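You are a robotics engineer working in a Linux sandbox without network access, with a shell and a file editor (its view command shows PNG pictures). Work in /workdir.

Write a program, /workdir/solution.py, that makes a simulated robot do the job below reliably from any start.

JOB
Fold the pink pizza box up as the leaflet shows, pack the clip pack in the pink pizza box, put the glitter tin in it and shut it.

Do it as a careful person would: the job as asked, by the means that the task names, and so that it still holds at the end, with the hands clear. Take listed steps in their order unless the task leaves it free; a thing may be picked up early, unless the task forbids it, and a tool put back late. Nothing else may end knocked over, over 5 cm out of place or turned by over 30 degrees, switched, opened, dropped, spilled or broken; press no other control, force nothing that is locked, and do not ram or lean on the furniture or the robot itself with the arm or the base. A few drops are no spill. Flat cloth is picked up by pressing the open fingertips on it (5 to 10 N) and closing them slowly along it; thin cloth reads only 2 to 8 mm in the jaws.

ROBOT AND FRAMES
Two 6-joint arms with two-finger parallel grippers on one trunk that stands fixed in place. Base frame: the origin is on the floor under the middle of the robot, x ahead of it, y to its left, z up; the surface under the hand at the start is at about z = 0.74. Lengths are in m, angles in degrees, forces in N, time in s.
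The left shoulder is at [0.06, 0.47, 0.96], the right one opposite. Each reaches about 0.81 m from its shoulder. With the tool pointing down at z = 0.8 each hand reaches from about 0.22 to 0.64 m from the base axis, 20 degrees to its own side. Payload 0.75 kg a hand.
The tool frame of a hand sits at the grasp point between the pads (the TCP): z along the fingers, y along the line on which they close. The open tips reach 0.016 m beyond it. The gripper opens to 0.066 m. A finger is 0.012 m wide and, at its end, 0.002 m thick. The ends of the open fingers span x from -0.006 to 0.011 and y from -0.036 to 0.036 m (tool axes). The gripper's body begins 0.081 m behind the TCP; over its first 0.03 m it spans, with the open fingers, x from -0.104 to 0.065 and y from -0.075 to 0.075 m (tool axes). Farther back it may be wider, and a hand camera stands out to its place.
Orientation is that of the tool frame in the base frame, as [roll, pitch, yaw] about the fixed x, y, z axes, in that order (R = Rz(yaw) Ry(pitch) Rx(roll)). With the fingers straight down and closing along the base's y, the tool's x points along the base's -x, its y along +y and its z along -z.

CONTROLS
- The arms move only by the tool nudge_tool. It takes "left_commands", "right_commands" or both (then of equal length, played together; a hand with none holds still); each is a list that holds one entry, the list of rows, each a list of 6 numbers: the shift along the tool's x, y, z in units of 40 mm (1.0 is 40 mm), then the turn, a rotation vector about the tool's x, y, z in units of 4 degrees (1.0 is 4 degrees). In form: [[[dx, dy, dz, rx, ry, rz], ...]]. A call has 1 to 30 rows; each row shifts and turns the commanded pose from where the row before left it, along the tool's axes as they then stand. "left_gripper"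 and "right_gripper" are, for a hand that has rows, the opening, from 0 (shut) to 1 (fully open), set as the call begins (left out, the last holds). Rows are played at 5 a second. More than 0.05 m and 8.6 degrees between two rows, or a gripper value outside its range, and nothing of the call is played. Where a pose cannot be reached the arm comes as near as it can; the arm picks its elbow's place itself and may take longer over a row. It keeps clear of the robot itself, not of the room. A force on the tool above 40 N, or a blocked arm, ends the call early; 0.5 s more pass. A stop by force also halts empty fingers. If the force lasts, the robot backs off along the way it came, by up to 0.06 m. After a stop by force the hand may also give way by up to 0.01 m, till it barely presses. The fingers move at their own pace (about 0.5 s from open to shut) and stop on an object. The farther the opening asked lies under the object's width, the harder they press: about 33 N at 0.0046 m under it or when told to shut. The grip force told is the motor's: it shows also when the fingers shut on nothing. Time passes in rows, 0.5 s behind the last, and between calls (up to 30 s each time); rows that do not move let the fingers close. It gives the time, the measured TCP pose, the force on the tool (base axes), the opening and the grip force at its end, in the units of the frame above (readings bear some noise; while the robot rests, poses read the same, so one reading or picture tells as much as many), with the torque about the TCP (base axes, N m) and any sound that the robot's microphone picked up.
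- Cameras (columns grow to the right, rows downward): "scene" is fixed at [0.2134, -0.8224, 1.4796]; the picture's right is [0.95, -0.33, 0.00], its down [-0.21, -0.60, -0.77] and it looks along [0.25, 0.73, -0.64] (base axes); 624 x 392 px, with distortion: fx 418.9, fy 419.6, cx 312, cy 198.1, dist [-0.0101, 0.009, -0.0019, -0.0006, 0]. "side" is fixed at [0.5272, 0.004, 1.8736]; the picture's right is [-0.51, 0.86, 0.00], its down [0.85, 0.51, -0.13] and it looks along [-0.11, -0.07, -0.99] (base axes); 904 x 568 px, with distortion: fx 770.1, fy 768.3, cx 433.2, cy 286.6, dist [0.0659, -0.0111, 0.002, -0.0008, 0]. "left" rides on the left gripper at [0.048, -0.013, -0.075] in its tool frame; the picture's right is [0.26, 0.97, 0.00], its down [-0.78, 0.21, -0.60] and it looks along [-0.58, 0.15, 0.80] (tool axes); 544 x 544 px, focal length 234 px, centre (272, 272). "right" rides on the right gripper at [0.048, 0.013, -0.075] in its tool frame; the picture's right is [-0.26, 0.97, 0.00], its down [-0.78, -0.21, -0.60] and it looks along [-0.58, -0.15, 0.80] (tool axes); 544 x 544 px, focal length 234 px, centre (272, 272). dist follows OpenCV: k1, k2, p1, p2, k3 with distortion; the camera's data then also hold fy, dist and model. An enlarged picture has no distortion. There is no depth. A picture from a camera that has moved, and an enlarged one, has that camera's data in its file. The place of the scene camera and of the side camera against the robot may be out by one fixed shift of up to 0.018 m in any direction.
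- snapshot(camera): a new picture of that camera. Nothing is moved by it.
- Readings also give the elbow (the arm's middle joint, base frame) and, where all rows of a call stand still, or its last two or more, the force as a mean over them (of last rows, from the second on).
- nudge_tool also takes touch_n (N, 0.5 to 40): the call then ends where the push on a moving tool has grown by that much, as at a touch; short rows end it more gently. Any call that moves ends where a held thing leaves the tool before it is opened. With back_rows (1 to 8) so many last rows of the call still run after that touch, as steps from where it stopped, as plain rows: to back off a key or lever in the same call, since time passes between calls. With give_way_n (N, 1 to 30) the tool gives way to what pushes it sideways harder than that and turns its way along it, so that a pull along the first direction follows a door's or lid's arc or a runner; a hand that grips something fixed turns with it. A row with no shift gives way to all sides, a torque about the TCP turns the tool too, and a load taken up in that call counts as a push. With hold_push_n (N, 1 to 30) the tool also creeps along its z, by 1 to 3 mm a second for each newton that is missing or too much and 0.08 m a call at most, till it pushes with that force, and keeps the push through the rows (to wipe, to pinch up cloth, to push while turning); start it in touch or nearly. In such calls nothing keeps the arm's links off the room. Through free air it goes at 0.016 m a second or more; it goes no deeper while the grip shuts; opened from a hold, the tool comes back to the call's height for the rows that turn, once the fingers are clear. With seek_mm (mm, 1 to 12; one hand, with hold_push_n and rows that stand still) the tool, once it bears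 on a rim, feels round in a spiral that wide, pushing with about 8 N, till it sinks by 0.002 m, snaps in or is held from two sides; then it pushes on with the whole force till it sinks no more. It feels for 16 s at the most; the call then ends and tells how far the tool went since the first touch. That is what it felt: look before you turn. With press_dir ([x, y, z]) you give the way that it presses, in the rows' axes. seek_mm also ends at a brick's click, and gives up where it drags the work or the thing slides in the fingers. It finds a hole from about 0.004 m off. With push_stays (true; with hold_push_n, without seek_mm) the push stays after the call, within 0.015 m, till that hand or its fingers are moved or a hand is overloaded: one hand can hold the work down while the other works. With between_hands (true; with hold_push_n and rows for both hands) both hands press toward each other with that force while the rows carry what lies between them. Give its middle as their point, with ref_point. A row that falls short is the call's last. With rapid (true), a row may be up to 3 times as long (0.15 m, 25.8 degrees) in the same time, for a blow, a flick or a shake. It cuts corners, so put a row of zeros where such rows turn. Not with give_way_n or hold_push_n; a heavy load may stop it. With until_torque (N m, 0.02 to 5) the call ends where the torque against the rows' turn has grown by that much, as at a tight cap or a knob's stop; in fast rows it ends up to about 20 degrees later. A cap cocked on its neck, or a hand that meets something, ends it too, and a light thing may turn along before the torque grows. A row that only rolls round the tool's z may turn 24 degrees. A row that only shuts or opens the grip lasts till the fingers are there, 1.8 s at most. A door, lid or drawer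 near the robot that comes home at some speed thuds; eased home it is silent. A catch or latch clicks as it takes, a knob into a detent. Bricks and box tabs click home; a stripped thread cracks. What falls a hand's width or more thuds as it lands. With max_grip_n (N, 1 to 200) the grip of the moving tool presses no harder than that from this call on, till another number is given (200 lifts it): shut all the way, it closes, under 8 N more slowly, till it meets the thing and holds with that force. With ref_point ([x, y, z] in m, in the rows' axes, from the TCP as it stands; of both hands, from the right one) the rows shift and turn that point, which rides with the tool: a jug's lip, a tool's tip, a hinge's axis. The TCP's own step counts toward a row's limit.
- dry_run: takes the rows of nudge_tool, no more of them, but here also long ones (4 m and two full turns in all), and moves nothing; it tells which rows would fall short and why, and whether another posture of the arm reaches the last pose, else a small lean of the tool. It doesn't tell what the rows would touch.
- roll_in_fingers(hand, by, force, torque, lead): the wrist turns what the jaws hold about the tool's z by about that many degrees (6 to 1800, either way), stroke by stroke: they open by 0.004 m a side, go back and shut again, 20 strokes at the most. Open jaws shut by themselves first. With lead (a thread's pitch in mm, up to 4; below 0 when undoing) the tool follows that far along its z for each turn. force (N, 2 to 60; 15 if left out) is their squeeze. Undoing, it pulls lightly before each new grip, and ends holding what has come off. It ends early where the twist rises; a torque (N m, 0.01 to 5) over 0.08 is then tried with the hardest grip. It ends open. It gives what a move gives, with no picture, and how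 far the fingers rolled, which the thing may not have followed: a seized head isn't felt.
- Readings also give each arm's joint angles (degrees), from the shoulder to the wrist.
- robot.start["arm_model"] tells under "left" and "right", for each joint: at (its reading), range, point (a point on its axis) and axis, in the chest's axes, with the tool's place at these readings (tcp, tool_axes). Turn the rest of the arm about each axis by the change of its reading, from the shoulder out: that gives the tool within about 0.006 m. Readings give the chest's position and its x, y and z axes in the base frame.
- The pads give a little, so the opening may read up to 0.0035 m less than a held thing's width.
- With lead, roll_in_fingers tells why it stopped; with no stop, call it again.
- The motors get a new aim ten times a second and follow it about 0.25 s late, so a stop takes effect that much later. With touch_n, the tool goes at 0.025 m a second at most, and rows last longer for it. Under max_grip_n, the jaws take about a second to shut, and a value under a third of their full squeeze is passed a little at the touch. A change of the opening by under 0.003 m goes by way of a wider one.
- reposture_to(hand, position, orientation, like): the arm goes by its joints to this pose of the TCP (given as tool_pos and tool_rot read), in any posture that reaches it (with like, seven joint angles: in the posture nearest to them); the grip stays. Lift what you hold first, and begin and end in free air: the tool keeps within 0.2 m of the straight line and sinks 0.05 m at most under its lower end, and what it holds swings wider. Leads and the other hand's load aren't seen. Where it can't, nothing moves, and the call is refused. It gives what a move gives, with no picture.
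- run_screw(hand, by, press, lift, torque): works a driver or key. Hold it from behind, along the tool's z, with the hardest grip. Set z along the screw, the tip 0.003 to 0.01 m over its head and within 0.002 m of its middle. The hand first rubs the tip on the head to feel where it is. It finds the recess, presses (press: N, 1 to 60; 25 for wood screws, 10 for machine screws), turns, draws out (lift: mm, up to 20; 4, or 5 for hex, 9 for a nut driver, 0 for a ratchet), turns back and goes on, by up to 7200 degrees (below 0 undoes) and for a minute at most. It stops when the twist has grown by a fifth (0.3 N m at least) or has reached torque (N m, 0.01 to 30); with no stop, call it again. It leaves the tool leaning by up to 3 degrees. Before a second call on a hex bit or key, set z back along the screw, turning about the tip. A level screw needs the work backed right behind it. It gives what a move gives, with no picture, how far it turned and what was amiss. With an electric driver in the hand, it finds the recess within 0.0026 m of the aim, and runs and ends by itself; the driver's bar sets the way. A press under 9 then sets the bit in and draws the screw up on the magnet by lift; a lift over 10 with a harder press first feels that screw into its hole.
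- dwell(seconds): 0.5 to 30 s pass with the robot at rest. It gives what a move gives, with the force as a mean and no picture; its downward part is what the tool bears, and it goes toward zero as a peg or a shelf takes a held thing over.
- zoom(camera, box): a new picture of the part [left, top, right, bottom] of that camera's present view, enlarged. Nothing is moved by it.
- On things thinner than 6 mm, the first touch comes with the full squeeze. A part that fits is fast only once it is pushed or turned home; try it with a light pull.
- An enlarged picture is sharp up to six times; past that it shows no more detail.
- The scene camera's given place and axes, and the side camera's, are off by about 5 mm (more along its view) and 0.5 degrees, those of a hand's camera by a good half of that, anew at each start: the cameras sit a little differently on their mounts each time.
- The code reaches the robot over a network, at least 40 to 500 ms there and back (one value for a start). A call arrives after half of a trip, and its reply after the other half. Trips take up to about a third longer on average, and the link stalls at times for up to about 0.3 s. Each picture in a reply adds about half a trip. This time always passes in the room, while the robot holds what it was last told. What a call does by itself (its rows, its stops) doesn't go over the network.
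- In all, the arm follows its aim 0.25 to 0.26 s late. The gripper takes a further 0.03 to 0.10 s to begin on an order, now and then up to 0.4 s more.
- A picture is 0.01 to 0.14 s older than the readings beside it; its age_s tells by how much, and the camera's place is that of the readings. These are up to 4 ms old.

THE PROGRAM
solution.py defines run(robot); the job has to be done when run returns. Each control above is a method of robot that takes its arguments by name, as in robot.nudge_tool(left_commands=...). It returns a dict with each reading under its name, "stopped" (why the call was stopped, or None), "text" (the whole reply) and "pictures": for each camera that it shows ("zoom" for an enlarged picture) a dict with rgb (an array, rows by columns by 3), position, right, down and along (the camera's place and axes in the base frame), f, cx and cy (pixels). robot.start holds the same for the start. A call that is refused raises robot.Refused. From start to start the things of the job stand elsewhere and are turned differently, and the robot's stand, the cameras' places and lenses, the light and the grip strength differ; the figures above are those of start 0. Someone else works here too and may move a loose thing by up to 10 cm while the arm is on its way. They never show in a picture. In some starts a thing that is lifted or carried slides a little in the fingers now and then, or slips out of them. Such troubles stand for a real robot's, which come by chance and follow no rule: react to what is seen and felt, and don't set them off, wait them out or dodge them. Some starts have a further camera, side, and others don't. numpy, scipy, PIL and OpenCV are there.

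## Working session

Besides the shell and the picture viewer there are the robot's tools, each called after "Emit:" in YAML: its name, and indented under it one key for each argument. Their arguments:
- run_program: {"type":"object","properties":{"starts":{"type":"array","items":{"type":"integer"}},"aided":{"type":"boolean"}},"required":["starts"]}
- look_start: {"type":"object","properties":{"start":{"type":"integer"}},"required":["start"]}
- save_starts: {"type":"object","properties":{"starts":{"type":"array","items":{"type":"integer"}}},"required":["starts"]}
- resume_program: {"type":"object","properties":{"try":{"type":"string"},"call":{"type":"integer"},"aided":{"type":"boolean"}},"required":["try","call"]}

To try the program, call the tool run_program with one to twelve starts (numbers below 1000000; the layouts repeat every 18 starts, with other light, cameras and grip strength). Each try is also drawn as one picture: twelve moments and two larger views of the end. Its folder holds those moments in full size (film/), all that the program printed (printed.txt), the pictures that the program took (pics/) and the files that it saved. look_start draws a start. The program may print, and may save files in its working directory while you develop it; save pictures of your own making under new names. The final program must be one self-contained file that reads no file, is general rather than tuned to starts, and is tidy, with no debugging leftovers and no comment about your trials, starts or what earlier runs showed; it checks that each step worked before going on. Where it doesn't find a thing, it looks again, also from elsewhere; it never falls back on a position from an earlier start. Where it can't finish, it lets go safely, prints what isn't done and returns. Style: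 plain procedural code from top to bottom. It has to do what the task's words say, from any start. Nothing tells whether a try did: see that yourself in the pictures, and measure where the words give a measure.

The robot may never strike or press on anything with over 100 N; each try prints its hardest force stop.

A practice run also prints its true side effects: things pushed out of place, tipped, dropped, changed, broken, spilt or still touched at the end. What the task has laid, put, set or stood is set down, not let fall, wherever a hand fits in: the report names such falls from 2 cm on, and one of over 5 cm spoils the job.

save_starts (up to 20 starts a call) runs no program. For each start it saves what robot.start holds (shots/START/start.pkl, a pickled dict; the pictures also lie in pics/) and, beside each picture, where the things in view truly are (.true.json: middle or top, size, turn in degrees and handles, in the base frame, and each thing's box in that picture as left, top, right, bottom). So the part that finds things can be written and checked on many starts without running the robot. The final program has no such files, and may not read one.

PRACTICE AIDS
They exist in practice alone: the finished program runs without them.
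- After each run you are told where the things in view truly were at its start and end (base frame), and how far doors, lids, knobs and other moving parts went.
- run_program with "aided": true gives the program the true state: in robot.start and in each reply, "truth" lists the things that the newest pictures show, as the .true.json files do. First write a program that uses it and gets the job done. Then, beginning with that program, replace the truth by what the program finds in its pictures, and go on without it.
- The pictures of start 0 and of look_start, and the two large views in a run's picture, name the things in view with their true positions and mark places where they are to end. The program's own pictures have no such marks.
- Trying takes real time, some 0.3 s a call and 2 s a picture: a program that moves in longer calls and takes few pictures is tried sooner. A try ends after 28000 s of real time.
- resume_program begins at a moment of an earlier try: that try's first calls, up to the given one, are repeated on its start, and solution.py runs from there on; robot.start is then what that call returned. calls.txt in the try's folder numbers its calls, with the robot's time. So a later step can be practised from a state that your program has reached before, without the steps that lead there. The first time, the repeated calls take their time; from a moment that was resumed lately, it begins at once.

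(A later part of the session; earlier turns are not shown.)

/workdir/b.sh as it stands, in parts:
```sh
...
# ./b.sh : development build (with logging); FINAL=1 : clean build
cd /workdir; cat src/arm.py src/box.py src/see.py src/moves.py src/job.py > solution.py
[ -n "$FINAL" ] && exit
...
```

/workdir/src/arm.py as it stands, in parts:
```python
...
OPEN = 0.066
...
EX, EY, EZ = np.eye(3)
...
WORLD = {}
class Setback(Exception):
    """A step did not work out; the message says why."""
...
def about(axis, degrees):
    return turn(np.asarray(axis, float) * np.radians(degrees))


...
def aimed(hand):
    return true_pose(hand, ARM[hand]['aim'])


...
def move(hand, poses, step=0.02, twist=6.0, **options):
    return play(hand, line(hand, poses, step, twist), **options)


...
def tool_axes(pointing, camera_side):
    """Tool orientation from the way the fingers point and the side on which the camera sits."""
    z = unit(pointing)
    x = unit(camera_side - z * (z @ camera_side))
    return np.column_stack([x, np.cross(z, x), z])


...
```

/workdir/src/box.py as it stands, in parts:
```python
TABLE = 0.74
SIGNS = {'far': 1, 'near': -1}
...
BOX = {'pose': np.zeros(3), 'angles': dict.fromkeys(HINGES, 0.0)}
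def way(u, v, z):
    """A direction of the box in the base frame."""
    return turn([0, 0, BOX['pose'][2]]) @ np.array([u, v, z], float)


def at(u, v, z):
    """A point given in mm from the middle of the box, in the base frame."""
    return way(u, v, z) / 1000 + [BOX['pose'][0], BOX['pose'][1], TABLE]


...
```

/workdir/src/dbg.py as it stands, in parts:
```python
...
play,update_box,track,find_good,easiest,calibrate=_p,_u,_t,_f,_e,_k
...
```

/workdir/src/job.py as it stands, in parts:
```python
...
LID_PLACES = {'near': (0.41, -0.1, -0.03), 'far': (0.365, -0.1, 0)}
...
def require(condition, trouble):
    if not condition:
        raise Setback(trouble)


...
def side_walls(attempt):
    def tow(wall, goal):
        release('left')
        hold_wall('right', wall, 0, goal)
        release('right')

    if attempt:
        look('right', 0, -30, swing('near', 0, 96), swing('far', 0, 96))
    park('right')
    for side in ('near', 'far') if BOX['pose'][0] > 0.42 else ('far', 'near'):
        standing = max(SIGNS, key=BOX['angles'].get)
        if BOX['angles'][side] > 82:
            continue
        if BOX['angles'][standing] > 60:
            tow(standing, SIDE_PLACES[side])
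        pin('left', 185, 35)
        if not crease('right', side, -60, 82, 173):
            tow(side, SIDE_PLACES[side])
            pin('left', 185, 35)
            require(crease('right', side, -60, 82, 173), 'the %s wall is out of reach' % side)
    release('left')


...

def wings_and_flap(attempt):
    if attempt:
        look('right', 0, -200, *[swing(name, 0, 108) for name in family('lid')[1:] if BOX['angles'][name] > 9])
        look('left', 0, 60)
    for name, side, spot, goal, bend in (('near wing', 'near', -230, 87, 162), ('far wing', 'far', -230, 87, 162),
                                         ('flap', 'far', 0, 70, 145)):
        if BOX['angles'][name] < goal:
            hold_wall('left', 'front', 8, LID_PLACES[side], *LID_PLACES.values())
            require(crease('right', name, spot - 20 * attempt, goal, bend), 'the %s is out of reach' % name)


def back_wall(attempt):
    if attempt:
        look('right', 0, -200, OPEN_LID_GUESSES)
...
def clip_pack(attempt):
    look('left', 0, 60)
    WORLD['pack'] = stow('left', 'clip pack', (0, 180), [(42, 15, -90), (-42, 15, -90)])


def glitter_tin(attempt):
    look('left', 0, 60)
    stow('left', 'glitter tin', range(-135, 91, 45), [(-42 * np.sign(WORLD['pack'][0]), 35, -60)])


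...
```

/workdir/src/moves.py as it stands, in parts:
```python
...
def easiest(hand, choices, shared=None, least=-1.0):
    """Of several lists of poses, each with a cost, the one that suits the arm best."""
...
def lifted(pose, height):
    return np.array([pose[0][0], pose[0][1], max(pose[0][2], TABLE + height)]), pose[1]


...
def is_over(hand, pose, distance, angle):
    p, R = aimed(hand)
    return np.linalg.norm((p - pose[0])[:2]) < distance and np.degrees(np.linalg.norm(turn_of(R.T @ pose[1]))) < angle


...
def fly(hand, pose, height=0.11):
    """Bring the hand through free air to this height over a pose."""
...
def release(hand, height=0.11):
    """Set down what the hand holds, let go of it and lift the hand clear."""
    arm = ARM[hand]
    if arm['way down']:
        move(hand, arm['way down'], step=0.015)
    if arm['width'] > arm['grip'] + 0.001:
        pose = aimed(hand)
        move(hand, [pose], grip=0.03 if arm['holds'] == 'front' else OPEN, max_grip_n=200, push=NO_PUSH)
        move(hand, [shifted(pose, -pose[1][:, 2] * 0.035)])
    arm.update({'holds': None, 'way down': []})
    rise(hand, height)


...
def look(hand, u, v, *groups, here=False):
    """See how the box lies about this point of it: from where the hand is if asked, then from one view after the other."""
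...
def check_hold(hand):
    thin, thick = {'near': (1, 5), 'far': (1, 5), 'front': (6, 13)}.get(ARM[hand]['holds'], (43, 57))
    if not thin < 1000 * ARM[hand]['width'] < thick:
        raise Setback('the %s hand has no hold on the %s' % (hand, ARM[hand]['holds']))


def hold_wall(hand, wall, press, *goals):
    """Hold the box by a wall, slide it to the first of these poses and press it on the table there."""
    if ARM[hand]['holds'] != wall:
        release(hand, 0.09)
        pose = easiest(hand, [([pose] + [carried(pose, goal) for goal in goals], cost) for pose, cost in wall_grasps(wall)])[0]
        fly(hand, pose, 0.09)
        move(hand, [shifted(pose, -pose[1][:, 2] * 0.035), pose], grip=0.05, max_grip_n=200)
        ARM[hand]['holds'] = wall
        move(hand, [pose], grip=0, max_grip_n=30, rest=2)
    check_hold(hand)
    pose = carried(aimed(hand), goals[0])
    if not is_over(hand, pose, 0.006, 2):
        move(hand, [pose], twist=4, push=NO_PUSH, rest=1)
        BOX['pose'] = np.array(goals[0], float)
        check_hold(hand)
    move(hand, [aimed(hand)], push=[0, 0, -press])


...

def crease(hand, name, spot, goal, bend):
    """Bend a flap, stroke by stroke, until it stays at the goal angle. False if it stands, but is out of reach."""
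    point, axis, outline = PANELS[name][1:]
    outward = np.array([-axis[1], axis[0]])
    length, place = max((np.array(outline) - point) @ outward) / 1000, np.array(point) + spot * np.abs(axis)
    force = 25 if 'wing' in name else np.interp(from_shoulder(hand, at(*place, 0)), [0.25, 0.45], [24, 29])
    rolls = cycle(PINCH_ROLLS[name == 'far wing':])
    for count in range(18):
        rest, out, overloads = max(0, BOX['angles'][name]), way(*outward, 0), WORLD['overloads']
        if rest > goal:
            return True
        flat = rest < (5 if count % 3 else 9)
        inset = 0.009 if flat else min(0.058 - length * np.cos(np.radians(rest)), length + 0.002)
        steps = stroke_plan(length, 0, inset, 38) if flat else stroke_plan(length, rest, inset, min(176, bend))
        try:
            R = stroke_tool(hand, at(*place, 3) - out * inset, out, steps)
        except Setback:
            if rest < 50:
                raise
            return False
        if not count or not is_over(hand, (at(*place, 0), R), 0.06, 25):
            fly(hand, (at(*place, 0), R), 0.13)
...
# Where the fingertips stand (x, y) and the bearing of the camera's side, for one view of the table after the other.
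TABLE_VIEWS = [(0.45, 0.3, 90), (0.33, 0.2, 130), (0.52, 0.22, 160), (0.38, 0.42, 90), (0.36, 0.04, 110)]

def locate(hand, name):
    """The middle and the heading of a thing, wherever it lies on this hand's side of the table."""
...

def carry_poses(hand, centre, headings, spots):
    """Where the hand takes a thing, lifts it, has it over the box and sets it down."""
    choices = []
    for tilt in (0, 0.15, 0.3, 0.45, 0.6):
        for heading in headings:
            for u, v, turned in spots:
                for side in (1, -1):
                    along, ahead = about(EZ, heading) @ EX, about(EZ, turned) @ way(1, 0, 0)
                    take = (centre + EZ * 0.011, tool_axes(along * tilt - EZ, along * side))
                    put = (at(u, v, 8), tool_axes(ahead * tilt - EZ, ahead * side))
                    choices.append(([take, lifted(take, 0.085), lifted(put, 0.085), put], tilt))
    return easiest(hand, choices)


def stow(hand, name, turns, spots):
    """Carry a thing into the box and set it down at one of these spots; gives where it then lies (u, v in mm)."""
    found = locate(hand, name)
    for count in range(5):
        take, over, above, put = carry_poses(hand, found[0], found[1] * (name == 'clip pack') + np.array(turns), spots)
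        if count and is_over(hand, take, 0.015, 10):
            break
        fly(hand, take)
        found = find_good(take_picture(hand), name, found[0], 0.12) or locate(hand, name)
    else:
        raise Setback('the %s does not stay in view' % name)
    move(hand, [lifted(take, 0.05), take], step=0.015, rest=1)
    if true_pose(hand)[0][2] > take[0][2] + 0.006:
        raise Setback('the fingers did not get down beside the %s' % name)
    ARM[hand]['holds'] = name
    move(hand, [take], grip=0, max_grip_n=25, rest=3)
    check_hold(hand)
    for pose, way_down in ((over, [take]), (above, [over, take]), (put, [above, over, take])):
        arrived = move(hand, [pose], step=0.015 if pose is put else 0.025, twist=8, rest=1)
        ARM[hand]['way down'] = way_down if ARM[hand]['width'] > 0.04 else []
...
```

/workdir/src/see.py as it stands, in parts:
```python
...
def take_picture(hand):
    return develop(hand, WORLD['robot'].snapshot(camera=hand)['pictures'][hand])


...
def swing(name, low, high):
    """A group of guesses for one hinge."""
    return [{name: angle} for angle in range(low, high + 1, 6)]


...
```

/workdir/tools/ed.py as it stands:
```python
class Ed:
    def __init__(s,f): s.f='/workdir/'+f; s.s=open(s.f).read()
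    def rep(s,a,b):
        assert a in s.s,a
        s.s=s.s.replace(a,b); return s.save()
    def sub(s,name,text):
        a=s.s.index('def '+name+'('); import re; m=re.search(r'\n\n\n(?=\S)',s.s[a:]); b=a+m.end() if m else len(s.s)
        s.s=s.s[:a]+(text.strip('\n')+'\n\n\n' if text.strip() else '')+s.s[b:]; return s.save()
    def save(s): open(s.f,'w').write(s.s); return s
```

View /workdir/view/a.png

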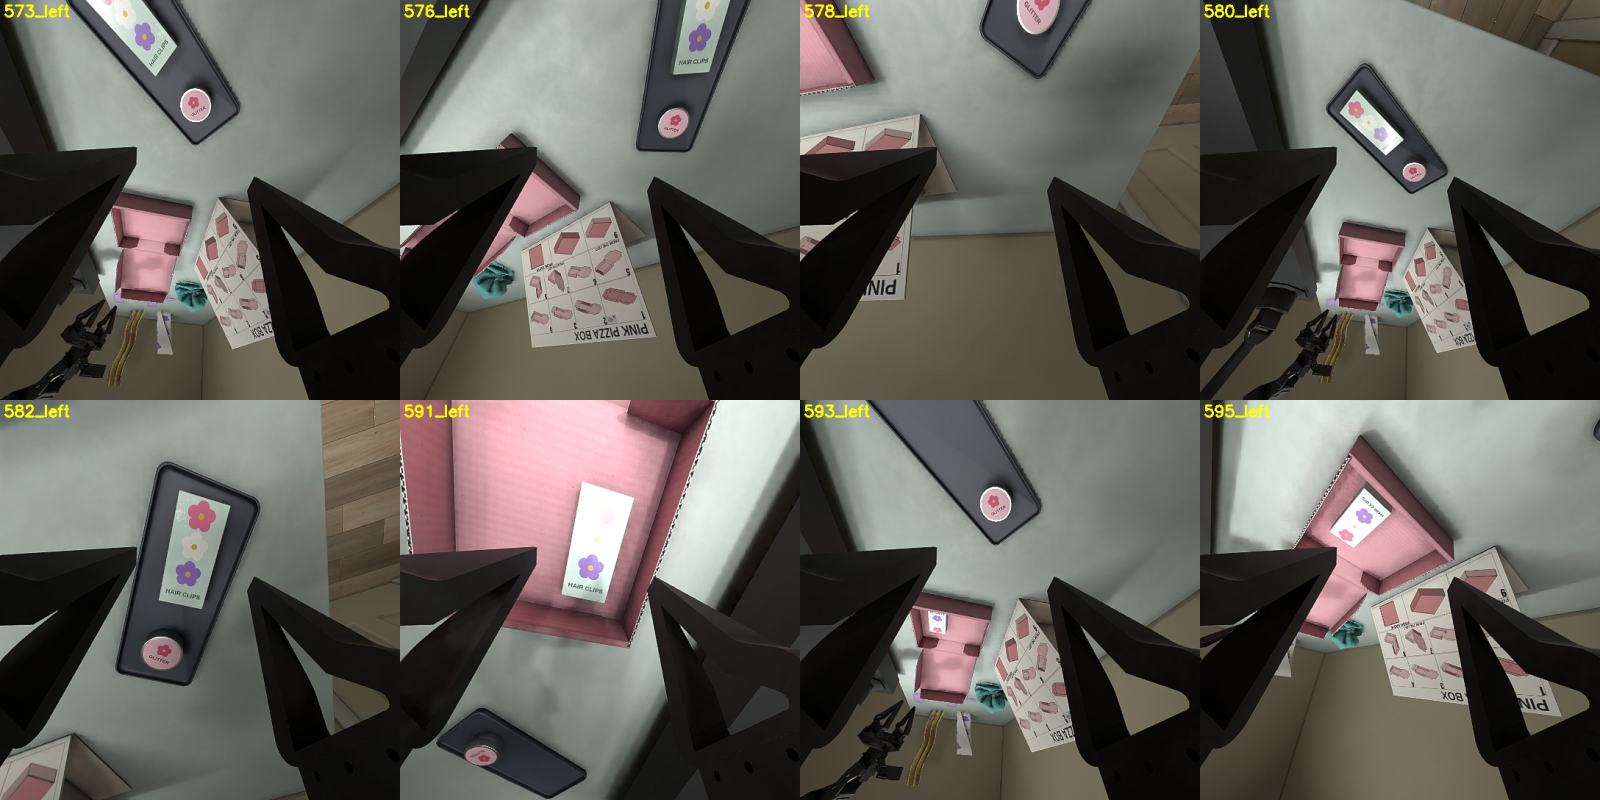

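```bash
cd /workdir && cat > /tmp/e2.py <<'EOF'
from ed import Ed
m=Ed('src/moves.py')
m.rep("def crease(hand, name, spot, goal, bend):","def crease(hand, name, spot, goal, bend):")
m.rep('''        inset = 0.009 if flat else min(0.058 - length * np.cos(np.radians(rest)), length + 0.002)
''','''        inset = 0.009 if flat else min(0.058 - length * np.cos(np.radians(rest)), length + (0.002 if name in SIGNS else -0.004))
''')
m.rep('''        move(hand, [pose], grip=0, max_grip_n=30, rest=2)
    check_hold(hand)
''','''        move(hand, [pose], grip=0, max_grip_n=30, rest=2)
    check_hold(hand)
    if wall in SIGNS and BOX['angles'][wall] > 80:
        BOX['angles'][wall] = 88
''')
m.rep("grip=0.03 if arm['holds'] == 'front' else OPEN,","grip=0.03 if arm['holds'] == 'front' and WORLD['clicked'] else OPEN,")
m.rep("TABLE_VIEWS = [(0.45, 0.3, 90), (0.33, 0.2, 130), (0.52, 0.22, 160), (0.38, 0.42, 90), (0.36, 0.04, 110)]",
      "TABLE_VIEWS = [(0.44, 0.4, 90), (0.33, 0.2, 130), (0.52, 0.26, 110), (0.3, 0.48, 120), (0.36, 0.04, 110), (0.45, 0.55, 90)]")
m.sub('carry_poses','''
def carry_poses(hand, centre, headings, spots):
    """Where the hand takes a thing, lifts it, has it over the box and sets it down."""
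    choices = []
    for tilt in (0, 0.15, 0.3, 0.45, 0.6):
        for heading in headings:
            for u, v, turned in spots:
                along, ahead = about(EZ, heading) @ EX, about(EZ, turned) @ way(1, 0, 0)
                for side in (1, -1):
                    take = (centre + EZ * 0.011, tool_axes(along * tilt - EZ, along * side))
                    put = (at(u, v, 8), tool_axes(ahead * tilt - EZ, ahead * side))
                    choices.append(([take, lifted(take, 0.078), lifted(put, 0.078), put], tilt))
    return easiest(hand, choices)
''')
m.rep('''def stow(hand, name, turns, spots):
    """Carry a thing into the box and set it down at one of these spots; gives where it then lies (u, v in mm)."""
    found = locate(hand, name)
    for count in range(5):
        take, over, above, put = carry_poses(hand, found[0], found[1] * (name == 'clip pack') + np.array(turns), spots)
        if count and is_over(hand, take, 0.015, 10):
            break
        fly(hand, take)
        found = find_good(take_picture(hand), name, found[0], 0.12) or locate(hand, name)
    else:
        raise Setback('the %s does not stay in view' % name)
''','''def stow(hand, name, headings, spots):
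    """Carry a thing into the box and set it down at one of these spots; gives where it then lies (u, v in mm)."""
    before, (centre, heading) = np.zeros(3), locate(hand, name)
    for _ in range(6):
        take, over, above, put = carry_poses(hand, centre, headings(heading), spots)
        if not is_over(hand, take, 0.015, 10) or aimed(hand)[0][2] > TABLE + 0.12:
            fly(hand, take)
        if np.linalg.norm(centre - before) < 0.012:
            break
        before, (centre, heading) = centre, find_good(take_picture(hand), name, centre, 0.12) or locate(hand, name)
    else:
        raise Setback('the %s does not stay in one place' % name)
''')
j=Ed('src/job.py')
j.rep("stow('left', 'clip pack', (0, 180),","stow('left', 'clip pack', lambda heading: (heading, heading + 180),")
j.rep("stow('left', 'glitter tin', range(-135, 91, 45),","stow('left', 'glitter tin', lambda _: range(-135, 91, 45),")
j.rep("if BOX['angles'][side] > 82:","if BOX['angles'][side] > 84.5:").rep("-60, 82, 173","-60, 84.5, 173")
j.sub('wings_and_flap','''
def wings_and_flap(attempt):
    if attempt:
        look('left', 0, 60)
    for name, side, spot, goal, bend in (('near wing', 'near', -230, 87, 156), ('far wing', 'far', -230, 87, 156),
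                                         ('flap', 'far', 0, 66, 137)):
        if BOX['angles'][name] < goal:
            hold_wall('left', 'front', 8, LID_PLACES[side], *LID_PLACES.values())
            require(crease('right', name, spot - 20 * attempt, goal, bend), 'the %s is out of reach' % name)
    for side, sign in SIGNS.items():
        look('right', 60 * sign, -230, swing(side + ' wing', 60, 108))
        require(BOX['angles'][side + ' wing'] > 85.5, 'the %s wing has been pushed back' % side)
''')
EOF
PYTHONPATH=tools python3 /tmp/e2.py
```

```text
(no output)
```

Emit:
save_starts:
  starts: [200,201,202,203,204,205,206,207,208,209,210,211,212,213,214,215,216,217,218,219]

```text
shots/200: start.pkl, pics/000_scene.true.json, pics/000_right.true.json, pics/000_left.true.json, pics/000_side.true.json
shots/201: start.pkl, pics/000_scene.true.json, pics/000_right.true.json, pics/000_left.true.json, pics/000_side.true.json
shots/202: start.pkl, pics/000_scene.true.json, pics/000_right.true.json, pics/000_left.true.json, pics/000_side.true.json
shots/203: start.pkl, pics/000_scene.true.json, pics/000_right.true.json, pics/000_left.true.json, pics/000_side.true.json
shots/204: start.pkl, pics/000_scene.true.json, pics/000_right.true.json, pics/000_left.true.json, pics/000_side.true.json
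shots/205: start.pkl, pics/000_scene.true.json, pics/000_right.true.json, pics/000_left.true.json, pics/000_side.true.json
shots/206: start.pkl, pics/000_scene.true.json, pics/000_right.true.json, pics/000_left.true.json, pics/000_side.true.json
shots/207: start.pkl, pics/000_scene.true.json, pics/000_right.true.json, pics/000_left.true.json, pics/000_side.true.json
shots/208: start.pkl, pics/000_scene.true.json, pics/000_right.true.json, pics/000_left.true.json, pics/000_side.true.json
shots/209: start.pkl, pics/000_scene.true.json, pics/000_right.true.json, pics/000_left.true.json, pics/000_side.true.json
shots/210: start.pkl, pics/000_scene.true.json, pics/000_right.true.json, pics/000_left.true.json, pics/000_side.true.json
shots/211: start.pkl, pics/000_scene.true.json, pics/000_right.true.json, pics/000_left.true.json, pics/000_side.true.json
shots/212: start.pkl, pics/000_scene.true.json, pics/000_right.true.json, pics/000_left.true.json, pics/000_side.true.json
shots/213: start.pkl, pics/000_scene.true.json, pics/000_right.true.json, pics/000_left.true.json, pics/000_side.true.json
shots/214: start.pkl, pics/000_scene.true.json, pics/000_right.true.json, pics/000_left.true.json, pics/000_side.true.json
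shots/215: start.pkl, pics/000_scene.true.json, pics/000_right.true.json, pics/000_left.true.json, pics/000_side.true.json
shots/216: start.pkl, pics/000_scene.true.json, pics/000_right.true.json, pics/000_left.true.json, pics/000_side.true.json
shots/217: start.pkl, pics/000_scene.true.json, pics/000_right.true.json, pics/000_left.true.json, pics/000_side.true.json
shots/218: start.pkl, pics/000_scene.true.json, pics/000_right.true.json, pics/000_left.true.json, pics/000_side.true.json
shots/219: start.pkl, pics/000_scene.true.json, pics/000_right.true.json, pics/000_left.true.json, pics/000_side.true.json
```

```bash
cd /workdir && cat b.sh && wc -l src/*.py
```

```text
#!/bin/bash
# ./b.sh : development build (with logging); FINAL=1 : clean build
cd /workdir; cat src/arm.py src/box.py src/see.py src/moves.py src/job.py > solution.py
[ -n "$FINAL" ] && exit
cat src/dbg.py $EXTRA >> solution.py
if [ -n "$RES" ]; then echo "RESUME='$(base64 -w0 $RES)'" >> solution.py; python3 -c "import pickle;print('resume at call',pickle.load(open('$RES','rb'))[1])"; else echo "RESUME=None" >> solution.py; fi
  293 src/arm.py
   73 src/box.py
   79 src/dbg.py
  204 src/job.py
  598 src/moves.py
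  305 src/see.py
 1552 total
```

```bash
cd /workdir && cat src/job.py
```

```text
# The steps of the job. Each one looks first, leaves out what is done, and checks its work, so it can be run again.

# Place of the fingertips (x, distance to the hand's own side, height), tilt and roll, for the views of the flat blank.
FLAT_VIEWS = [(0.36, 0.2, 0.2, 0, 0), (0.41, 0.16, 0.17, 15, 70), (0.34, 0.22, 0.14, 20, -60),
              (0.42, 0.16, 0.2, -8, 20), (0.36, 0.16, 0.12, 25, 140), (0.38, 0.2, 0.16, 0, -130)]
# Poses of the box at which the arms have room for each part of the work.
SIDE_PLACES = {'near': (0.405, -0.19, -0.07), 'far': (0.36, -0.19, 0)}
FRONT_EAR_PLACES = {'near': (0.405, -0.19, -0.07), 'far': (0.335, -0.2, 0)}
ROLL_PLACE = (0.34, -0.105, 0)
LID_PLACES = {'near': (0.41, -0.1, -0.03), 'far': (0.365, -0.1, 0)}
PACKING_PLACE = (0.39, -0.095, 0)


def require(condition, trouble):
    if not condition:
        raise Setback(trouble)


def astray(place, distance):
    return np.abs((BOX['pose'] - place) * [1, 1, 0.2]).max() > distance


def find_blank(attempt):
    for hand in HANDS:
        point = np.array([0.33, SIDE[hand] * 0.2, TABLE + 0.24])
        fly(hand, (point, leaning(hand, point, 0)))
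    shots = []
    for x, aside, height, tilt, roll in FLAT_VIEWS:
        for hand in HANDS:
            point = np.array([x - 0.015 * attempt, SIDE[hand] * aside - 0.045 - 0.025 * attempt, TABLE + height])
            fly(hand, (point, leaning(hand, point, tilt, roll)))
        shots += [take_picture(hand) for hand in HANDS]
    BOX['pose'] = np.array([x, -0.1, 0])
    BOX['pose'] = search(shots)
    calibrate(shots)
    require(calibrate(shots) >= 3, 'the flat blank is not seen clearly')


def side_walls(attempt):
    def tow(wall, goal):
        release('left')
        hold_wall('right', wall, 0, goal)
        release('right')

    if attempt:
        look('right', 0, -30, swing('near', 0, 96), swing('far', 0, 96))
    park('right')
    for side in ('near', 'far') if BOX['pose'][0] > 0.42 else ('far', 'near'):
        standing = max(SIGNS, key=BOX['angles'].get)
        if BOX['angles'][side] > 84.5:
            continue
        if BOX['angles'][standing] > 60:
            tow(standing, SIDE_PLACES[side])
        pin('left', 185, 35)
        if not crease('right', side, -60, 84.5, 173):
            tow(side, SIDE_PLACES[side])
            pin('left', 185, 35)
            require(crease('right', side, -60, 84.5, 173), 'the %s wall is out of reach' % side)
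    release('left')


def front_ears(attempt):
    for side in ('near', 'far'):
        ear = side + ' front ear'
        look('left', 0, 110, swing(ear, -60, 108))
        if BOX['angles'][ear] < 72:
            if side == 'near' and BOX['pose'][0] < 0.385:
                hold_wall('right', 'far', 0, FRONT_EAR_PLACES[side])
                release('right')
                look('left', 0, 110)
            hold_wall('right', side, 12, FRONT_EAR_PLACES[side])
            look('left', 0, 110, swing(ear, -60, 108))
            fold_ear('left', side, 'front', 162 + 4 * attempt)
            look('left', 0, 110, swing(ear, -60, 108))
            require(BOX['angles'][ear] > 72, 'the %s does not stay in' % ear)


def front_wall(attempt):
    look('left', 0, 110, FRONT_GUESSES)
    if BOX['angles']['front'] < 22:
        hold_wall('right', 'far', 12, FRONT_EAR_PLACES['far'])
        look('left', 0, 110)
        raise_front('left')
        look('left', 0, 110, FRONT_GUESSES)
        require(BOX['angles']['front'] > 22, 'the front wall does not stay up')


def inner_wall(attempt):
    if attempt:
        look('left', 0, 80, FRONT_GUESSES)
    if BOX['angles']['front'] > 80 and BOX['angles']['top'] + BOX['angles']['inner'] > 160:
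        hold_wall('left', 'front', 8, ROLL_PLACE)
    else:
        WORLD['clicked'] = False
        if astray(ROLL_PLACE, 0.015):
            hold_wall('right', 'far', 12, ROLL_PLACE)
        release('right')
        pin('right', -45, 45)
        look('left', 0, 110, FRONT_GUESSES)
        roll_front('left')
    if not WORLD['clicked']:
        press_tabs('right')
    release('left')
    park('right')
    look('left', 0, 60, FRONT_GUESSES)
    require(BOX['angles']['front'] > 80 and WORLD['clicked'], 'the tabs have not clicked home')


def back_ears(attempt):
    if attempt:
        look('left', 0, 60)
    for side in ('far', 'near'):
        ear = side + ' back ear'
        hold_wall('left', 'front', 8, LID_PLACES[side], *LID_PLACES.values())
        look('right', 0, -150, swing(ear, -60, 108))
        if BOX['angles'][ear] < 76:
            fold_ear('right', side, 'back', 165 + 3 * attempt)
            look('right', 0, -150, swing(ear, -60, 108))
            require(BOX['angles'][ear] > 76, 'the %s does not stay in' % ear)


def wings_and_flap(attempt):
    if attempt:
        look('left', 0, 60)
    for name, side, spot, goal, bend in (('near wing', 'near', -230, 87, 156), ('far wing', 'far', -230, 87, 156),
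                                         ('flap', 'far', 0, 66, 137)):
        if BOX['angles'][name] < goal:
            hold_wall('left', 'front', 8, LID_PLACES[side], *LID_PLACES.values())
            require(crease('right', name, spot - 20 * attempt, goal, bend), 'the %s is out of reach' % name)
    for side, sign in SIGNS.items():
        look('right', 60 * sign, -230, swing(side + ' wing', 60, 108))
        require(BOX['angles'][side + ' wing'] > 85.5, 'the %s wing has been pushed back' % side)


def back_wall(attempt):
    if attempt:
        look('right', 0, -200, OPEN_LID_GUESSES)
        look('left', 0, 60)
    if BOX['angles']['back'] < 12:
        hold_wall('left', 'front', 8, PACKING_PLACE)
        look('right', 0, -200)
        raise_back('right')
        look('right', 0, -200, OPEN_LID_GUESSES)
        require(BOX['angles']['back'] > 12, 'the back wall has not taken its crease')
    hold_wall('left', 'front', 0, PACKING_PLACE)
    release('left')


def clip_pack(attempt):
    look('left', 0, 60)
    WORLD['pack'] = stow('left', 'clip pack', lambda heading: (heading, heading + 180), [(42, 15, -90), (-42, 15, -90)])


def glitter_tin(attempt):
    look('left', 0, 60)
    stow('left', 'glitter tin', lambda _: range(-135, 91, 45), [(-42 * np.sign(WORLD['pack'][0]), 35, -60)])


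def lid(attempt):
    look('left', 0, 30, *([LID_GUESSES] if attempt else []))
    if BOX['angles']['back'] + BOX['angles']['lid'] < 110 and astray(PACKING_PLACE, 0.025):
        hold_wall('left', 'front', 0, PACKING_PLACE)
        release('left')
        look('left', 0, 30)
    backstop('left')
    shut_lid('right')
    release('left')
    park('right')
    look('left', 0, 0, LID_GUESSES)
    require(BOX['angles']['back'] + BOX['angles']['lid'] > 175, 'the lid does not stay shut')


STEPS = [(find_blank, 'finding the blank'), (side_walls, 'the side walls'), (front_ears, 'the front ears'),
         (front_wall, 'the front wall'), (inner_wall, 'the inner wall and its tabs'), (back_ears, 'the back ears'),
         (wings_and_flap, "the lid's wings and flap"), (back_wall, 'the back wall'), (clip_pack, 'packing the clip pack'),
         (glitter_tin, 'putting in the glitter tin'), (lid, 'shutting the lid')]


def clear_hands():
    for hand in HANDS:
        try:
            release(hand)
            park(hand)
        except Setback as trouble:
            print('Could not clear the %s hand: %s.' % (hand, trouble))


def run(robot):
    set_up(robot)
    for number, (step, what) in enumerate(STEPS):
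        for attempt in range(4):
            try:
                step(attempt)
                break
            except Setback as trouble:
                print('Setback at %s: %s.' % (what, trouble))
                clear_hands()
        else:
            print('Not done: %s.' % '; '.join(left for _, left in STEPS[number:]))
            return
    clear_hands()
    print('The box is folded, packed and shut.')
```

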